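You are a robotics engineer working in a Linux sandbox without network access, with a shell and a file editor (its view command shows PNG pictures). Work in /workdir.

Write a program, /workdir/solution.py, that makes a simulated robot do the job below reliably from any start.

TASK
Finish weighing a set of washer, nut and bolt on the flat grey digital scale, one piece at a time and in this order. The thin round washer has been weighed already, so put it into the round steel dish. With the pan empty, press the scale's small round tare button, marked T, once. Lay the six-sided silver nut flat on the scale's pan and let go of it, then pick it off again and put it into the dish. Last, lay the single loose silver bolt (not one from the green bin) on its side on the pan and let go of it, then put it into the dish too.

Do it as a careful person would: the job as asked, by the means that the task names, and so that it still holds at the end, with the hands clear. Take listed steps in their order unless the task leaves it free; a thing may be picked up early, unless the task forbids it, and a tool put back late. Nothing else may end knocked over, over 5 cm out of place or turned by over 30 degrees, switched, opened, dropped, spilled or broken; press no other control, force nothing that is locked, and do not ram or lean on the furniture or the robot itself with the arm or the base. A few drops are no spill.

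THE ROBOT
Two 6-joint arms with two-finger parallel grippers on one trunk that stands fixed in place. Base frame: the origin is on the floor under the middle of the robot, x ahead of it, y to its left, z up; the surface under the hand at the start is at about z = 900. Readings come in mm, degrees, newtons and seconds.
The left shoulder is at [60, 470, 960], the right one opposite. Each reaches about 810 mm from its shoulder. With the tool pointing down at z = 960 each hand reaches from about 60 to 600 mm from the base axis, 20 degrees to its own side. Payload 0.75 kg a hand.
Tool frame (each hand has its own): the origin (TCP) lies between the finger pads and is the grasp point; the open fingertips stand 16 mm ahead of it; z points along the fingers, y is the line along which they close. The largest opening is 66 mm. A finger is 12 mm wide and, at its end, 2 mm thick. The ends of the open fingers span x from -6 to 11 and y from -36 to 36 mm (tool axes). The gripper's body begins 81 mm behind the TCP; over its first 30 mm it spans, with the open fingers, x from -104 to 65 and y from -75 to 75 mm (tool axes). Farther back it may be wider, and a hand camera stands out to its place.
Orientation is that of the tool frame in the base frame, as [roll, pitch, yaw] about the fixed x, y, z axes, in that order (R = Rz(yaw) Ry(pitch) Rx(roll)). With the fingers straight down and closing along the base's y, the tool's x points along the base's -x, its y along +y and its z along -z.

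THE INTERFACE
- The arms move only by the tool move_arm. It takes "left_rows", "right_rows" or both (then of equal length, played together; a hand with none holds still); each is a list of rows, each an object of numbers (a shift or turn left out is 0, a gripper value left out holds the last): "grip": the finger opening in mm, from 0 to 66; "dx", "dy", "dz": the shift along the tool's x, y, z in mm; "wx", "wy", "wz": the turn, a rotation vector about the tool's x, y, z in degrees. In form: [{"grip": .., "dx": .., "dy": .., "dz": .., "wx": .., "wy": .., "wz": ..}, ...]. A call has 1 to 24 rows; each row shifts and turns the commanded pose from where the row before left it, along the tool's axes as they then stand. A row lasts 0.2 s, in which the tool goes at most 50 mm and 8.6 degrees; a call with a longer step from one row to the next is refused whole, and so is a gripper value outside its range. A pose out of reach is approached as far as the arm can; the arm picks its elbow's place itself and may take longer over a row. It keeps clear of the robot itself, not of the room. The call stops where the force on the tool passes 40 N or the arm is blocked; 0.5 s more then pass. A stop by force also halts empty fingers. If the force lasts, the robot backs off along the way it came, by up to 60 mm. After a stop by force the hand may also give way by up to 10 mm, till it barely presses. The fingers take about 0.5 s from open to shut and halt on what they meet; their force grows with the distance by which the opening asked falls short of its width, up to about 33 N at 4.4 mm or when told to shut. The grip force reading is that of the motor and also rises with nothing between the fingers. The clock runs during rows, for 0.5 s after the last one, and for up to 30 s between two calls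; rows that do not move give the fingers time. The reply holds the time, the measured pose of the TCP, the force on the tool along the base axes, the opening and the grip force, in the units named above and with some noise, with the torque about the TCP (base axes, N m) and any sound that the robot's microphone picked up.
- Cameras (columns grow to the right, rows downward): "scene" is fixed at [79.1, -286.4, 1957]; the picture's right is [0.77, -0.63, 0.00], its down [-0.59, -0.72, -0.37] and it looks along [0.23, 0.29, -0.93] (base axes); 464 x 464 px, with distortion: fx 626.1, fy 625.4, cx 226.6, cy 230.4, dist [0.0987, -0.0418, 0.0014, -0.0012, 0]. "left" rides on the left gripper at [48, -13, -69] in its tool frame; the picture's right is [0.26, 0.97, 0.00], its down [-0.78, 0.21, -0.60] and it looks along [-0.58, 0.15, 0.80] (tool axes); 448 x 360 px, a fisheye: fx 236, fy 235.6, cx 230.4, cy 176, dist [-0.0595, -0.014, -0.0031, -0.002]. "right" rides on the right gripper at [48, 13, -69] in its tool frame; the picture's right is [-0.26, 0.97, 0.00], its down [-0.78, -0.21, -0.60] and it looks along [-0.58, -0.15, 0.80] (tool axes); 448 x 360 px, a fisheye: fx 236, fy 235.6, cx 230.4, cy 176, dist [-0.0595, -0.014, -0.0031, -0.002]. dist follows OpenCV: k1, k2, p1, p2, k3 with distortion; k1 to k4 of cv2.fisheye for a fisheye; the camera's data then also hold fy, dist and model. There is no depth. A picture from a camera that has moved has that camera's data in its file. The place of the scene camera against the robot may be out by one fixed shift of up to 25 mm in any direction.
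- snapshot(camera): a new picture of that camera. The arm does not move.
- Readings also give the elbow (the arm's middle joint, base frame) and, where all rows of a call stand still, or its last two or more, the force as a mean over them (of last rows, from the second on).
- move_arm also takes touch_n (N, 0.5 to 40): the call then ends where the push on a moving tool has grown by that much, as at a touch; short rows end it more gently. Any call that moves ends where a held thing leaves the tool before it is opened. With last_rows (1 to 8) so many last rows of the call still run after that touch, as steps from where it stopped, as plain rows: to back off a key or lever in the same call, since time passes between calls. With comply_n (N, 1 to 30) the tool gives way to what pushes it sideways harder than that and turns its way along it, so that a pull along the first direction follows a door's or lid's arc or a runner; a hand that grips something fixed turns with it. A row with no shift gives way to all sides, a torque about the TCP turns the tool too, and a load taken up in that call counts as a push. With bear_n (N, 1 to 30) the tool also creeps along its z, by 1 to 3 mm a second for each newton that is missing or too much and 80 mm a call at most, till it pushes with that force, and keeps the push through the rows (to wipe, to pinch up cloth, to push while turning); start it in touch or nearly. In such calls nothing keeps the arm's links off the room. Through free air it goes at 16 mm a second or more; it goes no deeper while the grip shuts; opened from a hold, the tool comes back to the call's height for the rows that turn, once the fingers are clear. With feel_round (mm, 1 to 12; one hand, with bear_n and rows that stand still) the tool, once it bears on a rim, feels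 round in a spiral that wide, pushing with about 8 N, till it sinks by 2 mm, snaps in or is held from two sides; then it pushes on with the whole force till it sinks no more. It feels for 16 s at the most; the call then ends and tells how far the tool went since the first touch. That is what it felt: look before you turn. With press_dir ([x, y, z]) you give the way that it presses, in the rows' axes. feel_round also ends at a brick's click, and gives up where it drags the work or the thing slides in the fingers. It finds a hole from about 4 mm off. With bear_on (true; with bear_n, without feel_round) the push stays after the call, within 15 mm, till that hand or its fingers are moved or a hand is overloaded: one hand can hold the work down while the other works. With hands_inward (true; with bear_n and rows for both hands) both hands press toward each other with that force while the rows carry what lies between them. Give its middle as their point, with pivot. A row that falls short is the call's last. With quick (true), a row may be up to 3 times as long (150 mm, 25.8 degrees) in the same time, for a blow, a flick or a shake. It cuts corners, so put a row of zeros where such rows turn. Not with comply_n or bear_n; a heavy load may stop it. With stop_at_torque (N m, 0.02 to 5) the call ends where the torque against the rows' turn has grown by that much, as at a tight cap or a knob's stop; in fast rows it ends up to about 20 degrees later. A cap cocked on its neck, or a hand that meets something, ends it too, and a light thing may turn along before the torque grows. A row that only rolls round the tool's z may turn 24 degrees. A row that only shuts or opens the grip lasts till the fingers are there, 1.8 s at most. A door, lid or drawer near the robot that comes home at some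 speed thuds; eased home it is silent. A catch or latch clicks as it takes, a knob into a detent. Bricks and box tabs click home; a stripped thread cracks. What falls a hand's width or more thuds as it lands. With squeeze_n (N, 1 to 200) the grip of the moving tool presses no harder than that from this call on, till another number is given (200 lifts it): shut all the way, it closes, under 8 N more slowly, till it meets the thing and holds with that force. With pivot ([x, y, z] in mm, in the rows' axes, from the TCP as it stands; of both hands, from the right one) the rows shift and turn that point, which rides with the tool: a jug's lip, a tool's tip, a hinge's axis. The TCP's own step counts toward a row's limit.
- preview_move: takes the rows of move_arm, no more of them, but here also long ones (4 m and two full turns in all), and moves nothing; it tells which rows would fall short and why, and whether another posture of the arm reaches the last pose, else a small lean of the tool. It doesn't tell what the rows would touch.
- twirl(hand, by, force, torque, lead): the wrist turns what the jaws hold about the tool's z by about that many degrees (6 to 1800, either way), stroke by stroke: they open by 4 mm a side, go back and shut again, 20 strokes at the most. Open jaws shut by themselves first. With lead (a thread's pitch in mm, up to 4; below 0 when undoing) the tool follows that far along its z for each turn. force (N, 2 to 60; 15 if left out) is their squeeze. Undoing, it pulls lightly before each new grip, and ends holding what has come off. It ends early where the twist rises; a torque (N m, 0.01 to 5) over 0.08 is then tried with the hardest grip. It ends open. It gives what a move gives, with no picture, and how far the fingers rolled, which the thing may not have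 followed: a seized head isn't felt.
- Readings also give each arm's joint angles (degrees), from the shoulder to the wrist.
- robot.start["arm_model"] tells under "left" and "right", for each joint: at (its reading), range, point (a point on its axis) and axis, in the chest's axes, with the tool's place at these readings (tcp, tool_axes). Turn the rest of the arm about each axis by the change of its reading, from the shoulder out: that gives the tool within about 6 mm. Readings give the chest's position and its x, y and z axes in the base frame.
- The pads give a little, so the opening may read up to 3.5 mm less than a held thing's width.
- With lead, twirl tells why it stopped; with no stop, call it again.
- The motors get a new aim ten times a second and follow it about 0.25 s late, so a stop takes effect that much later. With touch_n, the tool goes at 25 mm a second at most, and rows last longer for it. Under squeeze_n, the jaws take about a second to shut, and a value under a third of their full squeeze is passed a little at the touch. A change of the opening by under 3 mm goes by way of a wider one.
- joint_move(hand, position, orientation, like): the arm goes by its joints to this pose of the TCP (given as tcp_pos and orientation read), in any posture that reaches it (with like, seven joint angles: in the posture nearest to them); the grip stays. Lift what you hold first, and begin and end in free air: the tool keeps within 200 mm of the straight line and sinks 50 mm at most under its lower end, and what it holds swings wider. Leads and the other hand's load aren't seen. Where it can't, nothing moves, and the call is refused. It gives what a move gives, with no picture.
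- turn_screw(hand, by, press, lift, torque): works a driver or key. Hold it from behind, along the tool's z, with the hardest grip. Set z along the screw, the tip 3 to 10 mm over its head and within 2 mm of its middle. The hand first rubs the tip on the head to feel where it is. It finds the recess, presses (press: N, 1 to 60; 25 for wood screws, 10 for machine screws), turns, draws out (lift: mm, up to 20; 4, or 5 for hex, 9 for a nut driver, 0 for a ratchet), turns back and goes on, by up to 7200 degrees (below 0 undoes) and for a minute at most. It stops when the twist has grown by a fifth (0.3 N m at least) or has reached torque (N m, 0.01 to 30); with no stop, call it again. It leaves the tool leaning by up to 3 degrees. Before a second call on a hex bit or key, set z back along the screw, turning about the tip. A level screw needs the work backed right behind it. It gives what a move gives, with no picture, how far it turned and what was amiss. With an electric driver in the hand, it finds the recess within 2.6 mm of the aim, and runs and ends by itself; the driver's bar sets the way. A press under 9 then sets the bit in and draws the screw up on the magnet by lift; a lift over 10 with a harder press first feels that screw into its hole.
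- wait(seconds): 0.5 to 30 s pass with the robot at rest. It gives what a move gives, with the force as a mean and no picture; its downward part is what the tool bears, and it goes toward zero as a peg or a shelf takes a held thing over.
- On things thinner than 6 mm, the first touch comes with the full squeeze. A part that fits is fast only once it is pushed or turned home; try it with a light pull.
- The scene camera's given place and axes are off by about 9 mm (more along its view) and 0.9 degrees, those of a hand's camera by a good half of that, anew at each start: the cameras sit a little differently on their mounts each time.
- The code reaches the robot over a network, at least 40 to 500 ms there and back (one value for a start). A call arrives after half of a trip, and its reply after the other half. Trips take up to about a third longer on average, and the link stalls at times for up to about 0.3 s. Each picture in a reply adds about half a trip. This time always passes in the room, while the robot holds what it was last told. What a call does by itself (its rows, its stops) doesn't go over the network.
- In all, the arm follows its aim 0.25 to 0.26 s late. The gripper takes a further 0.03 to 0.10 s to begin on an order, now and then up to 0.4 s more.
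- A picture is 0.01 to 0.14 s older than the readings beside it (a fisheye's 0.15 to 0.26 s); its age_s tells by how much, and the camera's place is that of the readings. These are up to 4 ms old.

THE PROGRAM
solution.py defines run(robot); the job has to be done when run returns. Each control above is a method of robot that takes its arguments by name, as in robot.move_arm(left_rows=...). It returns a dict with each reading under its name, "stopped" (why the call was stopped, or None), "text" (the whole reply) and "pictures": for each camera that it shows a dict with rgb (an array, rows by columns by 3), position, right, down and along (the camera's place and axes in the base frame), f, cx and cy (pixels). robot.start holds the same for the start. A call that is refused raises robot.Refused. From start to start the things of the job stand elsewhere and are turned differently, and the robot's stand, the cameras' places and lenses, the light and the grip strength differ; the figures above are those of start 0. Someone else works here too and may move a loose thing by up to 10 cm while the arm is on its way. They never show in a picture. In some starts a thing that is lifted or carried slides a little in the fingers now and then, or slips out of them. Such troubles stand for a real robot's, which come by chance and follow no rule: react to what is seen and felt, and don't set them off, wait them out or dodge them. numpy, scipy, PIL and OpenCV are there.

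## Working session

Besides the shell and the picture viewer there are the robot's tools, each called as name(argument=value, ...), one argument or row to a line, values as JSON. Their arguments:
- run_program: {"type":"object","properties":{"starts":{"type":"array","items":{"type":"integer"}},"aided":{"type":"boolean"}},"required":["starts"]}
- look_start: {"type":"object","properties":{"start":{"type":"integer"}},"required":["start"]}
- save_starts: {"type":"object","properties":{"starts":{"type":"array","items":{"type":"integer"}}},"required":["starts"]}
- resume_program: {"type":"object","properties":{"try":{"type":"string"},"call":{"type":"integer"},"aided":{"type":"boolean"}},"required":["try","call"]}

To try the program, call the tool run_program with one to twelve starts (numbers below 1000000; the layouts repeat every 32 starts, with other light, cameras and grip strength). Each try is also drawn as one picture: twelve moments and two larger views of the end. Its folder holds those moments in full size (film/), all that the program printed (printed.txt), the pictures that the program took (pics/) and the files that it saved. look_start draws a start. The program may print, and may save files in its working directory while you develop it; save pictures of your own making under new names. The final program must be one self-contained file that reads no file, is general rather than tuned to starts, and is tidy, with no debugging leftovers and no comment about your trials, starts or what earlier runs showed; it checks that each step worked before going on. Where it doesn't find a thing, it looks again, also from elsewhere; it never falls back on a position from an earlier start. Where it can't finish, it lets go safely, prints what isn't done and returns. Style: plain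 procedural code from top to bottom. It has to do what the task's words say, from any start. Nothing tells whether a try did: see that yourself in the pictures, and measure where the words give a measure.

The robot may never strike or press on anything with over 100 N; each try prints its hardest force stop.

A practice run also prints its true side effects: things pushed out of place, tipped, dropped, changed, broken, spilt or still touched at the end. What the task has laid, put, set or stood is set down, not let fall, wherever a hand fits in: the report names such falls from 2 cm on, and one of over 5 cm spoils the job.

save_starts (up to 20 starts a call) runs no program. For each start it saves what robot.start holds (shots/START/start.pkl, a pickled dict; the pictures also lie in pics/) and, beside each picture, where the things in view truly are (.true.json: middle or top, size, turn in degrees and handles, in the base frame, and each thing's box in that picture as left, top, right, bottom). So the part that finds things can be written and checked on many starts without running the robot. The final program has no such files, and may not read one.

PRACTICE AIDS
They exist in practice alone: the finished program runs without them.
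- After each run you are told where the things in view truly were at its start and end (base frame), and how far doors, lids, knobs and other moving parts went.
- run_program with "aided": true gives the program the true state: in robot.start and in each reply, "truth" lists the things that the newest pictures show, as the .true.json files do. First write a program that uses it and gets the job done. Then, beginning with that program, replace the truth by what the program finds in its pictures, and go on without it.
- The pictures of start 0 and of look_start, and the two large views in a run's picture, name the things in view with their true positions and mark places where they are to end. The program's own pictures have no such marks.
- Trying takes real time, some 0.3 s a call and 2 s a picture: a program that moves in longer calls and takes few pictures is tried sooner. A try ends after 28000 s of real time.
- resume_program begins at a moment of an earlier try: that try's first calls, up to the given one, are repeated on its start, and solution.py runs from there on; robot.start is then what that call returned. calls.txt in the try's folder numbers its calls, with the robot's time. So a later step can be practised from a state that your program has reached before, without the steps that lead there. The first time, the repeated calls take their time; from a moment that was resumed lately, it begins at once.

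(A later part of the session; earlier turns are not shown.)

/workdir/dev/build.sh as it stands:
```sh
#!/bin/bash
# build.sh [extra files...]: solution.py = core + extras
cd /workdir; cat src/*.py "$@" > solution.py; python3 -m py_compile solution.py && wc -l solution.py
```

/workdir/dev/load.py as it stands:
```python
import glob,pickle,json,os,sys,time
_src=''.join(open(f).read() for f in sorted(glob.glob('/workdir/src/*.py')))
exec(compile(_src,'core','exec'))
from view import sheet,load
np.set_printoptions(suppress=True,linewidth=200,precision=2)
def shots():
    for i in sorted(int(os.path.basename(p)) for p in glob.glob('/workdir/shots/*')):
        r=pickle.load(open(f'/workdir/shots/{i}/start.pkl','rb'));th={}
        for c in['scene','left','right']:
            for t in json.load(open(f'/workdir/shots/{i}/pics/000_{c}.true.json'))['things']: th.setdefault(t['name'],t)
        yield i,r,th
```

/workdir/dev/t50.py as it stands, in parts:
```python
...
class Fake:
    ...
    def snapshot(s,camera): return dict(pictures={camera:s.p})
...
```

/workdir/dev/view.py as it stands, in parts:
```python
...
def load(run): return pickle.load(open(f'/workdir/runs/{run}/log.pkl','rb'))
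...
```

run_program(
  starts=[27],
)

```text
start 27: the program ran to its end; ended at 266 s after 122 calls; force stops 0; side effects: none; picture: runs/027_start27/film.png
truly, at the start (base frame, mm): washer middle [426.0, -89.0, 919.0], turned 117.0 degrees; steel parts dish middle [308.0, 44.0, 915.0], turned 74.0 degrees; digital scale tare button middle [425.0, 86.0, 919.0], slid to -0.0 (shut 0.0, open 2.0); nut middle [263.0, -158.0, 904.0], turned 156.0 degrees; digital scale pan top [480.0, -18.0, 918.0], turned 180.0 degrees; bolt middle [279.0, 181.0, 909.0], turned -25.0 degrees; beige nutrunner bit middle [531.0, -169.0, 1003.0], turned to 0.0 degrees (shut 0.0, open 360.0); digital scale middle [480.0, 0.0, 909.0], turned 180.0 degrees; work bench fixture clamp middle [637.0, 3.0, 1013.0], turned to 31.0 degrees (shut 0.0, open 95.0); latch plate left screw middle [585.0, -280.0, 915.0], turned to 0.0 degrees (shut 0.0, open 1080.0); latch plate middle [571.0, -300.0, 906.0], turned 0.0 degrees; latch plate right screw middle [585.0, -320.0, 915.0], turned to 0.0 degrees (shut 0.0, open 1080.0)
truly, at the end (base frame, mm): washer middle [295.0, 20.0, 905.0], turned 134.0 degrees; steel parts dish middle [308.0, 44.0, 915.0], turned 74.0 degrees; digital scale tare button middle [425.0, 86.0, 919.0], slid to -0.0 (shut 0.0, open 2.0); nut middle [288.0, 45.0, 908.0], turned -166.0 degrees; digital scale pan top [480.0, -18.0, 918.0], turned -180.0 degrees; bolt middle [315.0, 45.0, 913.0], turned -47.0 degrees; latch plate right screw middle [590.0, -470.0, 915.0], turned to 0.0 degrees (shut 0.0, open 1080.0); latch plate middle [576.0, -450.0, 906.0], turned 0.0 degrees; link arm middle [617.0, -570.0, 907.0], turned 0.0 degrees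; link arm middle [617.0, -625.0, 907.0], turned 0.0 degrees; rubber stamp middle [560.0, -790.0, 939.0], turned 0.0 degrees; latch plate left screw middle [590.0, -430.0, 915.0], turned to 0.0 degrees (shut 0.0, open 1080.0); link arm middle [617.0, -680.0, 907.0], turned 0.0 degrees; black link arm bush middle [660.0, -570.0, 920.0], slid to 0.0 (shut 0.0, open 10.0); blue link arm bush middle [660.0, -625.0, 920.0], slid to 0.0 (shut 0.0, open 10.0); silver link arm bush middle [660.0, -680.0, 920.0], slid to 0.0 (shut 0.0, open 10.0)
truly, parts that move: digital scale tare button slides from 0 (shut) to 2 (open) mm: -0 at the start, -0 to 2 on the way, -0 at the end; beige nutrunner bit turns from 0 (shut) to 360 (open) degrees: 0 at the start, 0 to 0 on the way, 0 at the end; work bench fixture clamp turns from 0 (shut) to 95 (open) degrees: 31 at the start, 31 to 31 on the way, 31 at the end; latch plate left screw turns from 0 (shut) to 1080 (open) degrees: 0 at the start, 0 to 0 on the way, 0 at the end; latch plate right screw turns from 0 (shut) to 1080 (open) degrees: 0 at the start, 0 to 0 on the way, 0 at the end; tester on key slides from 0 (shut) to 2 (open) mm: -0 at the start, -0 to -0 on the way, -0 at the end; tester zero key slides from 0 (shut) to 2 (open) mm: -0 at the start, -0 to -0 on the way, -0 at the end; latch plate right screw turns from 0 (shut) to 1080 (open) degrees: 0 at the start, 0 to 0 on the way, 0 at the end
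Done: the washer, the nut and the bolt lie in the dish.
```

```bash
cd /workdir; head -3 runs/026_start27/calls.txt; grep "washer" runs/027_start27/notes.txt | head; cat > solution.py <<'EOF'
def run(robot):
    s = robot.start
    print({k: s[k] for k in s if k.startswith('right_') or k in ('time', 'stopped', 'heard')})
    r = robot.snapshot(camera='right')
    print([t for t in r.get('truth', []) if t['name'] == 'washer'])
EOF
```

```text
1 4.7 s move_arm
2 9.4 s move_arm
3 9.5 s snapshot
   9.3 sight_from_afar washer [(0.36, [430.0, -64.0, 918.0, 0.0]), (0.09, [493.0, -77.0, 918.0, 0.0])]
  48.7 plan_transfer washer dish right [430.0, -64.2, 918.0, 45.0, 10.0] 40
  55.3 find washer #21 in home_in washer d 4.3 [[0.81]]
  58.0 find washer #23 in home_in washer d 0.5 [[0.76]]
  66.8 pick_up washer held 22.4
  81.5 find dish #36 in move_piece washer dish d 0.7 [[0.67]]
  81.5 find washer #36 in move_piece washer dish d 0.0 [[0.51]]
  81.5 move_piece washer dish done
```

resume_program(
  try="026_start27",
  call=27,
  aided=true,
)

```text
start 27: the program ran to its end; ended at 71 s after 1 calls; force stops 0; side effects: washer is still touched; picture: runs/028_start27/film.png
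truly, at the start (base frame, mm): washer middle [426.0, -89.0, 919.0], turned 117.0 degrees; steel parts dish middle [308.0, 44.0, 915.0], turned 74.0 degrees; digital scale tare button middle [425.0, 86.0, 919.0], slid to -0.0 (shut 0.0, open 2.0); nut middle [263.0, -158.0, 904.0], turned 156.0 degrees; digital scale pan top [480.0, -18.0, 918.0], turned 180.0 degrees; bolt middle [279.0, 181.0, 909.0], turned -25.0 degrees; beige nutrunner bit middle [531.0, -169.0, 1003.0], turned to 0.0 degrees (shut 0.0, open 360.0); digital scale middle [480.0, 0.0, 909.0], turned 180.0 degrees; work bench fixture clamp middle [637.0, 3.0, 1013.0], turned to 31.0 degrees (shut 0.0, open 95.0); latch plate left screw middle [585.0, -280.0, 915.0], turned to 0.0 degrees (shut 0.0, open 1080.0); latch plate middle [571.0, -300.0, 906.0], turned 0.0 degrees; latch plate right screw middle [585.0, -320.0, 915.0], turned to 0.0 degrees (shut 0.0, open 1080.0)
truly, at the end (base frame, mm): washer middle [425.0, -88.0, 938.0], turned 119.0 degrees; steel parts dish middle [308.0, 44.0, 915.0], turned 74.0 degrees; digital scale tare button middle [425.0, 86.0, 919.0], slid to -0.0 (shut 0.0, open 2.0); nut middle [263.0, -158.0, 904.0], turned 156.0 degrees; digital scale pan top [480.0, -18.0, 918.0], turned -180.0 degrees; bolt middle [279.0, 181.0, 909.0], turned -25.0 degrees; digital scale middle [480.0, 0.0, 909.0], turned -180.0 degrees; beige nutrunner bit middle [531.0, -169.0, 1003.0], turned to 0.0 degrees (shut 0.0, open 360.0); work bench fixture clamp middle [637.0, 3.0, 1013.0], turned to 31.0 degrees (shut 0.0, open 95.0); latch plate left screw middle [585.0, -280.0, 915.0], turned to 0.0 degrees (shut 0.0, open 1080.0); latch plate left washer middle [585.0, -280.0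, 912.0], slid to 0.0 (shut 0.0, open 4.0); latch plate middle [571.0, -300.0, 906.0], turned 0.0 degrees; latch plate right screw middle [585.0, -320.0, 915.0], turned to 0.0 degrees (shut 0.0, open 1080.0); tester on key middle [640.0, 675.0, 952.0], slid to -0.0 (shut 0.0, open 2.0); angle nutrunner middle [751.0, -166.0, 940.0], turned 0.0 degrees; latch plate left screw middle [710.0, -285.0, 915.0], turned to 0.0 degrees (shut 0.0, open 1080.0)
truly, parts that move: digital scale tare button slides from 0 (shut) to 2 (open) mm: -0 at the start, -0 to -0 on the way, -0 at the end; beige nutrunner bit turns from 0 (shut) to 360 (open) degrees: 0 at the start, 0 to 0 on the way, 0 at the end; work bench fixture clamp turns from 0 (shut) to 95 (open) degrees: 31 at the start, 31 to 31 on the way, 31 at the end; latch plate left screw turns from 0 (shut) to 1080 (open) degrees: 0 at the start, 0 to 0 on the way, 0 at the end; latch plate right screw turns from 0 (shut) to 1080 (open) degrees: 0 at the start, 0 to 0 on the way, 0 at the end; tester on key slides from 0 (shut) to 2 (open) mm: -0 at the start, -0 to -0 on the way, -0 at the end; tester zero key slides from 0 (shut) to 2 (open) mm: -0 at the start, -0 to -0 on the way, -0 at the end; latch plate right screw turns from 0 (shut) to 1080 (open) degrees: 0 at the start, 0 to 0 on the way, 0 at the end
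{'stopped': None, 'time': 70.3, 'right_tcp_pos': [427.2, -82.3, 953.6], 'right_orientation': [-177.8, 11.1, -130.6], 'right_ft_force': [3.6, 3.5, -7.4], 'right_mean force': [3.11, 3.1, -7.3], 'right_moment': [0.22, -0.27, 0.04], 'right_opening': 22.6, 'right_finger_force': 21.9, 'right_joint angles': [47.2, 29.2, 0.0, 69.0, -1.9, 70.6, -1.5], 'right_elbow': [194.8, -323.8, 1191.2]}
[{'name': 'washer', 'centre': [425.0, -88.0, 938.0], 'size': [24.0, 24.0, 3.0], 'yaw': 119.0, 'tilt': 1, 'foot_top_z': [936.0, 939.0]}]
```

resume_program(
  try="026_start27",
  call=28,
  aided=true,
)

```text
start 27: the program ran to its end; ended at 75 s after 1 calls; force stops 0; side effects: washer is still touched; picture: runs/029_start27/film.png
truly, at the start (base frame, mm): washer middle [426.0, -89.0, 919.0], turned 117.0 degrees; steel parts dish middle [308.0, 44.0, 915.0], turned 74.0 degrees; digital scale tare button middle [425.0, 86.0, 919.0], slid to -0.0 (shut 0.0, open 2.0); nut middle [263.0, -158.0, 904.0], turned 156.0 degrees; digital scale pan top [480.0, -18.0, 918.0], turned 180.0 degrees; bolt middle [279.0, 181.0, 909.0], turned -25.0 degrees; beige nutrunner bit middle [531.0, -169.0, 1003.0], turned to 0.0 degrees (shut 0.0, open 360.0); digital scale middle [480.0, 0.0, 909.0], turned 180.0 degrees; work bench fixture clamp middle [637.0, 3.0, 1013.0], turned to 31.0 degrees (shut 0.0, open 95.0); latch plate left screw middle [585.0, -280.0, 915.0], turned to 0.0 degrees (shut 0.0, open 1080.0); latch plate middle [571.0, -300.0, 906.0], turned 0.0 degrees; latch plate right screw middle [585.0, -320.0, 915.0], turned to 0.0 degrees (shut 0.0, open 1080.0)
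truly, at the end (base frame, mm): washer middle [302.0, 33.0, 943.0], turned 134.0 degrees; steel parts dish middle [308.0, 44.0, 915.0], turned 74.0 degrees; digital scale tare button middle [425.0, 86.0, 919.0], slid to -0.0 (shut 0.0, open 2.0); nut middle [263.0, -158.0, 904.0], turned 156.0 degrees; digital scale pan top [480.0, -18.0, 918.0], turned -180.0 degrees; bolt middle [279.0, 181.0, 909.0], turned -25.0 degrees; digital scale middle [480.0, 0.0, 909.0], turned -180.0 degrees; beige nutrunner bit middle [531.0, -169.0, 1003.0], turned to 0.0 degrees (shut 0.0, open 360.0); tester on key middle [640.0, 675.0, 952.0], slid to -0.0 (shut 0.0, open 2.0); work bench fixture clamp middle [637.0, 3.0, 1013.0], turned to 31.0 degrees (shut 0.0, open 95.0); tester zero key middle [640.0, 715.0, 952.0], slid to -0.0 (shut 0.0, open 2.0); microfibre cloth middle [676.0, 461.0, 903.0]; latch plate left screw middle [585.0, -280.0, 915.0], turned to 0.0 degrees (shut 0.0, open 1080.0); latch plate middle [571.0, -300.0, 906.0], turned 0.0 degrees
truly, parts that move: digital scale tare button slides from 0 (shut) to 2 (open) mm: -0 at the start, -0 to -0 on the way, -0 at the end; beige nutrunner bit turns from 0 (shut) to 360 (open) degrees: 0 at the start, 0 to 0 on the way, 0 at the end; work bench fixture clamp turns from 0 (shut) to 95 (open) degrees: 31 at the start, 31 to 31 on the way, 31 at the end; latch plate left screw turns from 0 (shut) to 1080 (open) degrees: 0 at the start, 0 to 0 on the way, 0 at the end; latch plate right screw turns from 0 (shut) to 1080 (open) degrees: 0 at the start, 0 to 0 on the way, 0 at the end; latch plate left screw turns from 0 (shut) to 1080 (open) degrees: 0 at the start, 0 to 0 on the way, 0 at the end; latch plate left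 washer slides from 0 (shut) to 4 (open) mm: 0 at the start, 0 to 0 on the way, 0 at the end; tester on key slides from 0 (shut) to 2 (open) mm: -0 at the start, -0 to -0 on the way, -0 at the end
{'stopped': None, 'time': 74.5, 'right_tcp_pos': [302.4, 39.8, 957.8], 'right_orientation': [-178.1, 11.6, -115.8], 'right_ft_force': [-9.2, -22.1, -5.4], 'right_mean force': [-9.16, -21.94, -4.97], 'right_moment': [0.4, -0.06, 0.08], 'right_opening': 22.6, 'right_finger_force': 21.9, 'right_joint angles': [65.4, 36.1, 0.0, 56.5, -2.2, 75.9, 1.7], 'right_elbow': [153.8, -265.8, 1165.2]}
[{'name': 'washer', 'centre': [302.0, 33.0, 943.0], 'size': [24.0, 24.0, 3.0], 'yaw': 134.0, 'tilt': 1, 'foot_top_z': [941.0, 944.0]}]
```

```bash
cd /workdir; dev/build.sh; md5sum solution.py; cd dev; cat data.py | head -30; cat > t52.py <<'EOF'
from data import *
import glob,collections
H=collections.defaultdict(list)
for d in sorted(glob.glob('/workdir/runs/02[3457]_*'))+sorted(glob.glob('/workdir/runs/019_*')):
    run=d.split('/')[-1]
    for name,r,k in load(run):
        if k.get('held') and 'goal' in k and k['goal'][2]>935:
            H[k['held'],k['tag'].split()[0]].append((k['goal'][2]+k['off'][2],k['goal'][2],run))
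for key,v in sorted(H.items()):
    z=np.array([x[0] for x in v]); print(key,len(v),np.percentile(z,[0,10,50,90,100]).round(1),max(v))
EOF
python3 t52.py
```

```text
1493 solution.py
8247ff594b9db7d8def08521ce0dd22a  solution.py
from load import *
def tpose(t): return np.r_[t['centre'][:2],t['foot_top_z'][0],t['yaw']].astype(float)
def frames(pattern='0[0-9][0-9]_*',first=9):
    """yield dict(run,n,tag,cam,rgb,view,cell,truth,arm) for each logged snapshot"""
    for run in sorted(glob.glob('/workdir/runs/'+pattern)):
        run=os.path.basename(run)
        if int(run[:3])<first or not os.path.exists(f'/workdir/runs/{run}/log.pkl'): continue
        L=load(run); th={}
        for j,(name,r,k) in enumerate(L):
            for t in r.get('truth') or []: th[t['name']]=t
            if name!='snapshot' or 'nut' not in th or 'bolt' not in th: continue
            (cam,p),=r['pictures'].items(); st=k['state']
            S=tpose(th['digital scale']) if 'digital scale' in th else None
            cell=dict(scale=np.r_[S[:2],wrap(S[3]-180)],dish=tpose(th['steel parts dish'])[:3],pieces={n:tpose(th[n]) for n in PIECES})
            if cam=='scene':
                v=make_view(p,*camera_pose(p)); arm=None
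                s,seen=seek_scale(v,cell['scale'],60,np.arange(-4,5,4)); v,seen,e=fit_scale(v,seen,[8,.4,30,10],(5,3,2))
                R=turn(2,cell['scale'][2]-seen[2]); v.update(place=R@(v['place']-on_scale(seen,0*UP))+on_scale(cell['scale'],0*UP),axes=R@v['axes'])
            else:
                arm=dict(st['arms'][cam])
                if not arm['error'].any(): continue
                if k['tag'].startswith('calibrate'): continue
                v=make_view(p,**hand_camera(arm,arm['q'])); mask_fingers(arm,v)
            yield dict(run=run,n=k['n'],tag=k['tag'],cam=cam,rgb=p['rgb'],view=v,cell=cell,truth=dict(th),arm=arm)
def crop(f,point,mm,size=200):
    v=f['view'];uv=project(v,point);half=mm*v['lens']['f']/np.linalg.norm(point-v['place'])
    s=size/(2*half);M=np.array([[s,0,size/2-s*uv[0]],[0,s,size/2-s*uv[1]]])
    return cv2.warpAffine(f['rgb'],M,(size,size),flags=cv2.INTER_CUBIC),(lambda P:(project(v,P)@M[:,:2].T+M[:,2]))
def label(im,t): cv2.putText(im,t,(2,12),0,0.42,(255,255,0),1); return im
('bolt', 'approach_dish') 30 [938.5 939.  941.5 944.1 945.6] (np.float64(945.5879658393155), np.float64(947.4040380406757), '019_start173')
('bolt', 'approach_pan') 31 [934.8 936.3 941.6 944.2 948.6] (np.float64(948.6435889121615), np.float64(950.2998475334857), '019_start169')
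('bolt', 'lay_down') 37 [937.  938.5 941.1 944.  944.9] (np.float64(944.9398858521666), np.float64(947.4040380406757), '019_start173')
('bolt', 'pick_up') 66 [929.3 933.4 938.5 942.8 946. ] (np.float64(945.960627079391), np.float64(937.5), '019_start175')
('nut', 'approach_dish') 31 [938.4 940.8 942.2 943.5 944.4] (np.float64(944.4254925591079), np.float64(941.5), '025_start224')
('nut', 'approach_pan') 31 [934.7 936.  938.1 939.9 940.3] (np.float64(940.3207583114502), np.float64(942.2844016847289), '025_start147')
('nut', 'lay_down') 41 [938.6 940.2 942.5 943.9 944.7] (np.float64(944.7009083017111), np.float64(941.5), '019_start165')
('nut', 'pick_up') 63 [932.8 935.7 938.8 942.4 945.8] (np.float64(945.8311053487536), np.float64(937.5), '023_start51')
('washer', 'approach_dish') 32 [939.2 941.5 943.2 944.7 945.8] (np.float64(945.804795562847), np.float64(943.5837781320032), '025_start233')
('washer', 'lay_down') 30 [937.9 940.1 942.8 945.7 946. ] (np.float64(945.9555760266276), np.float64(942.5458689129719), '023_start83')
('washer', 'pick_up') 34 [931.9 934.9 937.7 941.7 942.4] (np.float64(942.3893266122839), np.float64(937.5), '025_start229')
```

```bash
cd /workdir; dev/build.sh dev/wrap.py
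```

```text
1567 solution.py
```

run_program(
  starts=[5001,5014,5027,5040,5053,5066,5079,5092,5105,5118,5131,5144],
)

```text
start 5001: the program ran to its end; ended at 268 s after 116 calls; force stops 0; side effects: none; picture: runs/030_start5001/film.png
truly, at the start (base frame, mm): washer middle [524.0, -92.0, 919.0], turned 58.0 degrees; steel parts dish middle [325.0, -100.0, 915.0], turned 0.0 degrees; digital scale tare button middle [425.0, -14.0, 919.0], slid to -0.0 (shut 0.0, open 2.0); nut middle [306.0, -188.0, 904.0], turned 115.0 degrees; digital scale pan top [480.0, -118.0, 918.0], turned -180.0 degrees; bolt middle [455.0, 101.0, 909.0], turned 63.0 degrees; beige nutrunner bit middle [531.0, -269.0, 1003.0], turned to 0.0 degrees (shut 0.0, open 360.0); digital scale middle [480.0, -100.0, 909.0], turned -180.0 degrees; work bench fixture clamp middle [637.0, -97.0, 1013.0], turned to 31.0 degrees (shut 0.0, open 95.0); latch plate middle [571.0, -400.0, 906.0], turned 0.0 degrees
truly, at the end (base frame, mm): washer middle [343.0, -83.0, 905.0], turned 89.0 degrees; steel parts dish middle [325.0, -100.0, 915.0], turned 0.0 degrees; digital scale tare button middle [425.0, -14.0, 919.0], slid to -0.0 (shut 0.0, open 2.0); nut middle [344.0, -112.0, 908.0], turned 135.0 degrees; digital scale pan top [480.0, -118.0, 918.0], turned 180.0 degrees; bolt middle [320.0, -99.0, 913.0], turned 90.0 degrees; latch plate middle [576.0, -550.0, 906.0], turned 0.0 degrees; latch plate right screw middle [590.0, -570.0, 915.0], turned to 0.0 degrees (shut 0.0, open 1080.0); latch plate left screw middle [590.0, -530.0, 915.0], turned to 0.0 degrees (shut 0.0, open 1080.0); latch plate middle [571.0, -400.0, 906.0], turned 0.0 degrees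; link arm middle [617.0, -670.0, 907.0], turned 0.0 degrees; beige nutrunner bit middle [531.0, -269.0, 1003.0], turned to 0.0 degrees (shut 0.0, open 360.0); link arm middle [617.0, -725.0, 907.0], turned 0.0 degrees; black link arm bush middle [660.0, -670.0, 920.0], slid to 0.0 (shut 0.0, open 10.0); latch plate middle [696.0, -555.0, 906.0], turned 0.0 degrees; blue link arm bush middle [660.0, -725.0, 920.0], slid to 0.0 (shut 0.0, open 10.0)
truly, parts that move: digital scale tare button slides from 0 (shut) to 2 (open) mm: -0 at the start, -0 to 2 on the way, -0 at the end; beige nutrunner bit turns from 0 (shut) to 360 (open) degrees: 0 at the start, 0 to 0 on the way, 0 at the end; work bench fixture clamp turns from 0 (shut) to 95 (open) degrees: 31 at the start, 31 to 31 on the way, 31 at the end; black link arm bush slides from 0 (shut) to 10 (open) mm: 0 at the start, 0 to 0 on the way, 0 at the end; blue link arm bush slides from 0 (shut) to 10 (open) mm: 0 at the start, 0 to 0 on the way, 0 at the end; latch plate left screw turns from 0 (shut) to 1080 (open) degrees: 0 at the start, 0 to 0 on the way, 0 at the end; latch plate right screw turns from 0 (shut) to 1080 (open) degrees: 0 at the start, 0 to 0 on the way, 0 at the end; work bench fixture swing stop turns from -90 (shut) to 0 (open) degrees: -90 at the start, -90 to -90 on the way, -90 at the end
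Done: the washer, the nut and the bolt lie in the dish.

start 5014: the program ran to its end; ended at 240 s after 115 calls; force stops 0; side effects: none; picture: runs/030_start5014/film.png
truly, at the start (base frame, mm): washer middle [505.0, -106.0, 919.0], turned 164.0 degrees; steel parts dish middle [297.0, -106.0, 915.0], turned -172.0 degrees; digital scale tare button middle [425.0, -14.0, 919.0], slid to -0.0 (shut 0.0, open 2.0); nut middle [330.0, -203.0, 904.0], turned -140.0 degrees; digital scale pan top [480.0, -118.0, 918.0], turned -180.0 degrees; bolt middle [340.0, 101.0, 909.0], turned 3.0 degrees; beige nutrunner bit middle [531.0, -269.0, 1003.0], turned to 0.0 degrees (shut 0.0, open 360.0); digital scale middle [480.0, -100.0, 909.0], turned -180.0 degrees; work bench fixture clamp middle [637.0, -97.0, 1013.0], turned to 31.0 degrees (shut 0.0, open 95.0); latch plate middle [571.0, -400.0, 906.0], turned 0.0 degrees
truly, at the end (base frame, mm): washer middle [316.0, -88.0, 905.0], turned 180.0 degrees; steel parts dish middle [297.0, -106.0, 915.0], turned -172.0 degrees; digital scale tare button middle [425.0, -14.0, 919.0], slid to -0.0 (shut 0.0, open 2.0); nut middle [314.0, -114.0, 908.0], turned -121.0 degrees; digital scale pan top [480.0, -118.0, 918.0], turned -180.0 degrees; bolt middle [290.0, -106.0, 913.0], turned -91.0 degrees; latch plate middle [576.0, -550.0, 906.0], turned 0.0 degrees; latch plate right screw middle [590.0, -570.0, 915.0], turned to 0.0 degrees (shut 0.0, open 1080.0); latch plate left screw middle [590.0, -530.0, 915.0], turned to 0.0 degrees (shut 0.0, open 1080.0); latch plate middle [571.0, -400.0, 906.0], turned 0.0 degrees; latch plate left screw middle [585.0, -380.0, 915.0], turned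 to 0.0 degrees (shut 0.0, open 1080.0); link arm middle [617.0, -670.0, 907.0], turned 0.0 degrees; beige nutrunner bit middle [531.0, -269.0, 1003.0], turned to 0.0 degrees (shut 0.0, open 360.0); link arm middle [617.0, -725.0, 907.0], turned 0.0 degrees; black link arm bush middle [660.0, -670.0, 920.0], slid to 0.0 (shut 0.0, open 10.0); blue link arm bush middle [660.0, -725.0, 920.0], slid to 0.0 (shut 0.0, open 10.0)
truly, parts that move: digital scale tare button slides from 0 (shut) to 2 (open) mm: -0 at the start, -0 to 2 on the way, -0 at the end; beige nutrunner bit turns from 0 (shut) to 360 (open) degrees: 0 at the start, 0 to 0 on the way, 0 at the end; work bench fixture clamp turns from 0 (shut) to 95 (open) degrees: 31 at the start, 31 to 31 on the way, 31 at the end; tester on key slides from 0 (shut) to 2 (open) mm: -0 at the start, -0 to -0 on the way, -0 at the end; tester zero key slides from 0 (shut) to 2 (open) mm: -0 at the start, -0 to -0 on the way, -0 at the end; blue link arm bush slides from 0 (shut) to 10 (open) mm: 0 at the start, 0 to 0 on the way, 0 at the end; work bench fixture swing stop turns from -90 (shut) to 0 (open) degrees: -90 at the start, -90 to -90 on the way, -90 at the end; silver link arm bush slides from 0 (shut) to 10 (open) mm: 0 at the start, 0 to 0 on the way, 0 at the end
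Done: the washer, the nut and the bolt lie in the dish.

start 5027: the program ran to its end; ended at 303 s after 121 calls; force stops 0; side effects: none; picture: runs/030_start5027/film.png
truly, at the start (base frame, mm): washer middle [497.0, -124.0, 919.0], turned -134.0 degrees; steel parts dish middle [325.0, -100.0, 915.0], turned 0.0 degrees; digital scale tare button middle [425.0, -14.0, 919.0], slid to -0.0 (shut 0.0, open 2.0); nut middle [308.0, -344.0, 904.0], turned 110.0 degrees; digital scale pan top [480.0, -118.0, 918.0], turned -180.0 degrees; bolt middle [397.0, 51.0, 909.0], turned 27.0 degrees; beige nutrunner bit middle [531.0, -269.0, 1003.0], turned to 0.0 degrees (shut 0.0, open 360.0); digital scale middle [480.0, -100.0, 909.0], turned -180.0 degrees; tester on key middle [640.0, 575.0, 952.0], slid to -0.0 (shut 0.0, open 2.0); tester zero key middle [640.0, 615.0, 952.0], slid to -0.0 (shut 0.0, open 2.0); microfibre cloth middle [676.0, 361.0, 903.0]; work bench fixture clamp middle [637.0, -97.0, 1013.0], turned to 31.0 degrees (shut 0.0, open 95.0); latch plate left screw middle [585.0, -380.0, 915.0], turned to 0.0 degrees (shut 0.0, open 1080.0); latch plate middle [571.0, -400.0, 906.0], turned 0.0 degrees; latch plate right screw middle [585.0, -420.0, 915.0], turned to 0.0 degrees (shut 0.0, open 1080.0)
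truly, at the end (base frame, mm): washer middle [313.0, -124.0, 905.0], turned -119.0 degrees; steel parts dish middle [325.0, -100.0, 915.0], turned 0.0 degrees; digital scale tare button middle [425.0, -14.0, 919.0], slid to -0.0 (shut 0.0, open 2.0); nut middle [335.0, -120.0, 908.0], turned 120.0 degrees; digital scale pan top [480.0, -118.0, 918.0], turned 180.0 degrees; bolt middle [305.0, -97.0, 913.0], turned 59.0 degrees; latch plate middle [576.0, -550.0, 906.0], turned 0.0 degrees; latch plate right screw middle [590.0, -570.0, 915.0], turned to 0.0 degrees (shut 0.0, open 1080.0); latch plate left screw middle [590.0, -530.0, 915.0], turned to 0.0 degrees (shut 0.0, open 1080.0); latch plate right screw middle [585.0, -420.0, 915.0], turned to 0.0 degrees (shut 0.0, open 1080.0); latch plate middle [571.0, -400.0, 906.0], turned 0.0 degrees; latch plate left screw middle [585.0, -380.0, 915.0], turned to 0.0 degrees (shut 0.0, open 1080.0); link arm middle [617.0, -670.0, 907.0], turned 0.0 degrees; beige nutrunner bit middle [531.0, -269.0, 1003.0], turned to 0.0 degrees (shut 0.0, open 360.0); black link arm bush middle [660.0, -670.0, 920.0], slid to 0.0 (shut 0.0, open 10.0); link arm middle [617.0, -725.0, 907.0], turned 0.0 degrees
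truly, parts that move: digital scale tare button slides from 0 (shut) to 2 (open) mm: -0 at the start, -0 to 2 on the way, -0 at the end; beige nutrunner bit turns from 0 (shut) to 360 (open) degrees: 0 at the start, 0 to 0 on the way, 0 at the end; tester on key slides from 0 (shut) to 2 (open) mm: -0 at the start, -0 to -0 on the way, -0 at the end; tester zero key slides from 0 (shut) to 2 (open) mm: -0 at the start, -0 to -0 on the way, -0 at the end; work bench fixture clamp turns from 0 (shut) to 95 (open) degrees: 31 at the start, 31 to 31 on the way, 31 at the end; latch plate left screw turns from 0 (shut) to 1080 (open) degrees: 0 at the start, 0 to 0 on the way, 0 at the end; latch plate right screw turns from 0 (shut) to 1080 (open) degrees: 0 at the start, 0 to 0 on the way, 0 at the end; blue link arm bush slides from 0 (shut) to 10 (open) mm: 0 at the start, 0 to 0 on the way, 0 at the end
 131.4 SLIP pick_up nut the nut slipped from the fingers
Done: the washer, the nut and the bolt lie in the dish.

start 5040: the program ran to its end; ended at 290 s after 137 calls; force stops 0; side effects: none; picture: runs/030_start5040/film.png
truly, at the start (base frame, mm): washer middle [423.0, -3.0, 919.0], turned -16.0 degrees; steel parts dish middle [318.0, -39.0, 915.0], turned -180.0 degrees; digital scale tare button middle [425.0, 86.0, 919.0], slid to -0.0 (shut 0.0, open 2.0); nut middle [311.0, -136.0, 904.0], turned 57.0 degrees; digital scale pan top [480.0, -18.0, 918.0], turned 180.0 degrees; bolt middle [337.0, 119.0, 909.0], turned -27.0 degrees; beige nutrunner bit middle [531.0, -169.0, 1003.0], turned to 0.0 degrees (shut 0.0, open 360.0); digital scale middle [480.0, 0.0, 909.0], turned 180.0 degrees; work bench fixture clamp middle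 [637.0, 3.0, 1013.0], turned to 31.0 degrees (shut 0.0, open 95.0); latch plate middle [571.0, -300.0, 906.0], turned 0.0 degrees
truly, at the end (base frame, mm): washer middle [306.0, -64.0, 905.0], turned -15.0 degrees; steel parts dish middle [318.0, -39.0, 915.0], turned -180.0 degrees; digital scale tare button middle [425.0, 86.0, 919.0], slid to -0.0 (shut 0.0, open 2.0); nut middle [328.0, -51.0, 908.0], turned 58.0 degrees; digital scale pan top [480.0, -18.0, 918.0], turned 180.0 degrees; bolt middle [326.0, -23.0, 913.0], turned -32.0 degrees; latch plate middle [576.0, -450.0, 906.0], turned 0.0 degrees; link arm middle [617.0, -570.0, 907.0], turned 0.0 degrees; link arm middle [617.0, -625.0, 907.0], turned 0.0 degrees; black link arm bush middle [660.0, -570.0, 920.0], slid to 0.0 (shut 0.0, open 10.0); link arm middle [617.0, -680.0, 907.0], turned 0.0 degrees; blue link arm bush middle [660.0, -625.0, 920.0], slid to 0.0 (shut 0.0, open 10.0); rubber stamp middle [560.0, -790.0, 939.0], turned 0.0 degrees; latch plate right screw middle [585.0, -320.0, 915.0], turned to 0.0 degrees (shut 0.0, open 1080.0); silver link arm bush middle [660.0, -680.0, 920.0], slid to 0.0 (shut 0.0, open 10.0); latch plate middle [571.0, -300.0, 906.0], turned 0.0 degrees
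truly, parts that move: digital scale tare button slides from 0 (shut) to 2 (open) mm: -0 at the start, -0 to 2 on the way, -0 at the end; beige nutrunner bit turns from 0 (shut) to 360 (open) degrees: 0 at the start, 0 to 0 on the way, 0 at the end; work bench fixture clamp turns from 0 (shut) to 95 (open) degrees: 31 at the start, 31 to 31 on the way, 31 at the end; work bench fixture swing stop turns from -90 (shut) to 0 (open) degrees: -90 at the start, -90 to -90 on the way, -90 at the end; latch plate left screw turns from 0 (shut) to 1080 (open) degrees: 0 at the start, 0 to 0 on the way, 0 at the end; latch plate left washer slides from 0 (shut) to 4 (open) mm: 0 at the start, 0 to 0 on the way, 0 at the end; latch plate right screw turns from 0 (shut) to 1080 (open) degrees: 0 at the start, 0 to 0 on the way, 0 at the end; latch plate right washer slides from 0 (shut) to 4 (open) mm: 0 at the start, 0 to 0 on the way, 0 at the end
 228.3 STOPPED 108 stopped in row 13 (left hand): the held thing left the tool; the commanded pose is now the measured one
 229.9 SLIP approach_dish the bolt slipped from the fingers
 234.1 find bolt #113 in move_piece bolt dish NONE [[0.11], [0.32]]
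 242.4 find bolt #115 in search bolt d 75.8 [[0.19], [0.43, 0.42]]
 252.1 search bolt [393.6, -37.9, 918.0, 147.4]
Done: the washer, the nut and the bolt lie in the dish.

start 5053: the program ran to its end; ended at 371 s after 164 calls; force stops 0; side effects: none; picture: runs/030_start5053/film.png
truly, at the start (base frame, mm): washer middle [438.0, -160.0, 919.0], turned 61.0 degrees; steel parts dish middle [310.0, -121.0, 915.0], turned 174.0 degrees; digital scale tare button middle [425.0, -14.0, 919.0], slid to -0.0 (shut 0.0, open 2.0); nut middle [318.0, -254.0, 904.0], turned 28.0 degrees; digital scale pan top [480.0, -118.0, 918.0], turned -180.0 degrees; bolt middle [303.0, 92.0, 909.0], turned 54.0 degrees; beige nutrunner bit middle [531.0, -269.0, 1003.0], turned to 0.0 degrees (shut 0.0, open 360.0); digital scale middle [480.0, -100.0, 909.0], turned -180.0 degrees; work bench fixture clamp middle [637.0, -97.0, 1013.0], turned to 31.0 degrees (shut 0.0, open 95.0); latch plate middle [571.0, -400.0, 906.0], turned 0.0 degrees
truly, at the end (base frame, mm): washer middle [298.0, -146.0, 905.0], turned 75.0 degrees; steel parts dish middle [310.0, -121.0, 915.0], turned 174.0 degrees; digital scale tare button middle [425.0, -14.0, 919.0], slid to -0.0 (shut 0.0, open 2.0); nut middle [291.0, -122.0, 908.0], turned 60.0 degrees; digital scale pan top [480.0, -118.0, 918.0], turned 180.0 degrees; bolt middle [321.0, -124.0, 912.0], turned 93.0 degrees; latch plate middle [576.0, -550.0, 906.0], turned 0.0 degrees; latch plate right screw middle [590.0, -570.0, 915.0], turned to 0.0 degrees (shut 0.0, open 1080.0); latch plate left screw middle [590.0, -530.0, 915.0], turned to 0.0 degrees (shut 0.0, open 1080.0); latch plate middle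 [571.0, -400.0, 906.0], turned 0.0 degrees; link arm middle [617.0, -670.0, 907.0], turned 0.0 degrees; beige nutrunner bit middle [531.0, -269.0, 1003.0], turned to 0.0 degrees (shut 0.0, open 360.0); link arm middle [617.0, -725.0, 907.0], turned 0.0 degrees; black link arm bush middle [660.0, -670.0, 920.0], slid to 0.0 (shut 0.0, open 10.0); latch plate middle [696.0, -555.0, 906.0], turned 0.0 degrees; blue link arm bush middle [660.0, -725.0, 920.0], slid to 0.0 (shut 0.0, open 10.0)
truly, parts that move: digital scale tare button slides from 0 (shut) to 2 (open) mm: -0 at the start, -0 to 2 on the way, -0 at the end; beige nutrunner bit turns from 0 (shut) to 360 (open) degrees: 0 at the start, 0 to 0 on the way, 0 at the end; work bench fixture clamp turns from 0 (shut) to 95 (open) degrees: 31 at the start, 31 to 31 on the way, 31 at the end; tester on key slides from 0 (shut) to 2 (open) mm: -0 at the start, -0 to -0 on the way, -0 at the end; tester zero key slides from 0 (shut) to 2 (open) mm: -0 at the start, -0 to -0 on the way, -0 at the end; work bench fixture swing stop turns from -90 (shut) to 0 (open) degrees: -90 at the start, -90 to -90 on the way, -90 at the end; latch plate left screw turns from 0 (shut) to 1080 (open) degrees: 0 at the start, 0 to 0 on the way, 0 at the end; latch plate left washer slides from 0 (shut) to 4 (open) mm: 0 at the start, 0 to 0 on the way, 0 at the end
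Trouble: the scale isn't where it was.
Trouble: the scale isn't where it was.
Done: the washer, the nut and the bolt lie in the dish.

start 5066: the program ran to its end; ended at 251 s after 113 calls; force stops 0; side effects: none; picture: runs/030_start5066/film.png
truly, at the start (base frame, mm): washer middle [487.0, -176.0, 919.0], turned 93.0 degrees; steel parts dish middle [306.0, -127.0, 915.0], turned 101.0 degrees; digital scale tare button middle [425.0, -14.0, 919.0], slid to -0.0 (shut 0.0, open 2.0); nut middle [340.0, -312.0, 904.0], turned 12.0 degrees; digital scale pan top [480.0, -118.0, 918.0], turned -180.0 degrees; bolt middle [288.0, -16.0, 909.0], turned 175.0 degrees; beige nutrunner bit middle [531.0, -269.0, 1003.0], turned to 0.0 degrees (shut 0.0, open 360.0); tester on key middle [640.0, 575.0, 952.0], slid to -0.0 (shut 0.0, open 2.0); digital scale middle [480.0, -100.0, 909.0], turned -180.0 degrees; tester zero key middle [640.0, 615.0, 952.0], slid to -0.0 (shut 0.0, open 2.0); latch plate left screw middle [585.0, -380.0, 915.0], turned to 0.0 degrees (shut 0.0, open 1080.0); latch plate middle [571.0, -400.0, 906.0], turned 0.0 degrees; microfibre cloth middle [676.0, 361.0, 903.0]; latch plate right screw middle [585.0, -420.0, 915.0], turned to 0.0 degrees (shut 0.0, open 1080.0); work bench fixture clamp middle [637.0, -97.0, 1013.0], turned to 31.0 degrees (shut 0.0, open 95.0); latch plate middle [576.0, -550.0, 906.0], turned 0.0 degrees
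truly, at the end (base frame, mm): washer middle [320.0, -114.0, 905.0], turned 134.0 degrees; steel parts dish middle [306.0, -127.0, 915.0], turned 101.0 degrees; digital scale tare button middle [425.0, -14.0, 919.0], slid to -0.0 (shut 0.0, open 2.0); nut middle [317.0, -139.0, 908.0], turned 60.0 degrees; digital scale pan top [480.0, -118.0, 918.0], turned -180.0 degrees; bolt middle [288.0, -128.0, 913.0], turned -106.0 degrees; latch plate middle [576.0, -550.0, 906.0], turned 0.0 degrees; latch plate right screw middle [590.0, -570.0, 915.0], turned to 0.0 degrees (shut 0.0, open 1080.0); latch plate right screw middle [585.0, -420.0, 915.0], turned to 0.0 degrees (shut 0.0, open 1080.0); latch plate middle [571.0, -400.0, 906.0], turned 0.0 degrees; latch plate left screw middle [585.0, -380.0, 915.0], turned to 0.0 degrees (shut 0.0, open 1080.0); link arm middle [617.0, -670.0, 907.0], turned 0.0 degrees; beige nutrunner bit middle [531.0, -269.0, 1003.0], turned to 0.0 degrees (shut 0.0, open 360.0); link arm middle [617.0, -725.0, 907.0], turned 0.0 degrees; black link arm bush middle [660.0, -670.0, 920.0], slid to 0.0 (shut 0.0, open 10.0); blue link arm bush middle [660.0, -725.0, 920.0], slid to 0.0 (shut 0.0, open 10.0)
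truly, parts that move: digital scale tare button slides from 0 (shut) to 2 (open) mm: -0 at the start, -0 to 2 on the way, -0 at the end; beige nutrunner bit turns from 0 (shut) to 360 (open) degrees: 0 at the start, 0 to 0 on the way, 0 at the end; tester on key slides from 0 (shut) to 2 (open) mm: -0 at the start, -0 to -0 on the way, -0 at the end; tester zero key slides from 0 (shut) to 2 (open) mm: -0 at the start, -0 to -0 on the way, -0 at the end; latch plate left screw turns from 0 (shut) to 1080 (open) degrees: 0 at the start, 0 to 0 on the way, 0 at the end; latch plate right screw turns from 0 (shut) to 1080 (open) degrees: 0 at the start, 0 to 0 on the way, 0 at the end; work bench fixture clamp turns from 0 (shut) to 95 (open) degrees: 31 at the start, 31 to 31 on the way, 31 at the end; work bench fixture swing stop turns from -90 (shut) to 0 (open) degrees: -90 at the start, -90 to -90 on the way, -90 at the end
Done: the washer, the nut and the bolt lie in the dish.

start 5079: the program ran to its end; ended at 545 s after 233 calls; force stops 0; side effects: none; picture: runs/030_start5079/film.png
truly, at the start (base frame, mm): washer middle [541.0, -102.0, 919.0], turned 0.0 degrees; steel parts dish middle [359.0, -89.0, 915.0], turned 105.0 degrees; digital scale tare button middle [475.0, 36.0, 919.0], slid to -0.0 (shut 0.0, open 2.0); nut middle [432.0, -186.0, 904.0], turned -9.0 degrees; digital scale pan top [530.0, -68.0, 918.0], turned -180.0 degrees; bolt middle [486.0, 174.0, 909.0], turned 72.0 degrees; beige nutrunner bit middle [581.0, -219.0, 1003.0], turned to 0.0 degrees (shut 0.0, open 360.0); digital scale middle [530.0, -50.0, 909.0], turned -180.0 degrees; latch plate left screw middle [635.0, -330.0, 915.0], turned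 to 0.0 degrees (shut 0.0, open 1080.0); latch plate middle [621.0, -350.0, 906.0], turned 0.0 degrees; work bench fixture clamp middle [687.0, -47.0, 1013.0], turned to 31.0 degrees (shut 0.0, open 95.0)
truly, at the end (base frame, mm): washer middle [377.0, -69.0, 905.0], turned 31.0 degrees; steel parts dish middle [359.0, -89.0, 915.0], turned 105.0 degrees; digital scale tare button middle [476.0, 36.0, 919.0], slid to -0.0 (shut 0.0, open 2.0); nut middle [374.0, -96.0, 908.0], turned 0.0 degrees; digital scale pan top [531.0, -68.0, 918.0], turned -180.0 degrees; bolt middle [347.0, -95.0, 911.0], turned 116.0 degrees; latch plate middle [626.0, -500.0, 906.0], turned 0.0 degrees; link arm middle [667.0, -620.0, 907.0], turned 0.0 degrees; link arm middle [667.0, -675.0, 907.0], turned 0.0 degrees; latch plate middle [621.0, -350.0, 906.0], turned 0.0 degrees; black link arm bush middle [710.0, -620.0, 920.0], slid to 0.0 (shut 0.0, open 10.0); latch plate left screw middle [635.0, -330.0, 915.0], turned to 0.0 degrees (shut 0.0, open 1080.0); link arm middle [667.0, -730.0, 907.0], turned 0.0 degrees; blue link arm bush middle [710.0, -675.0, 920.0], slid to 0.0 (shut 0.0, open 10.0); rubber stamp middle [610.0, -840.0, 939.0], turned 0.0 degrees; silver link arm bush middle [710.0, -730.0, 920.0], slid to 0.0 (shut 0.0, open 10.0)
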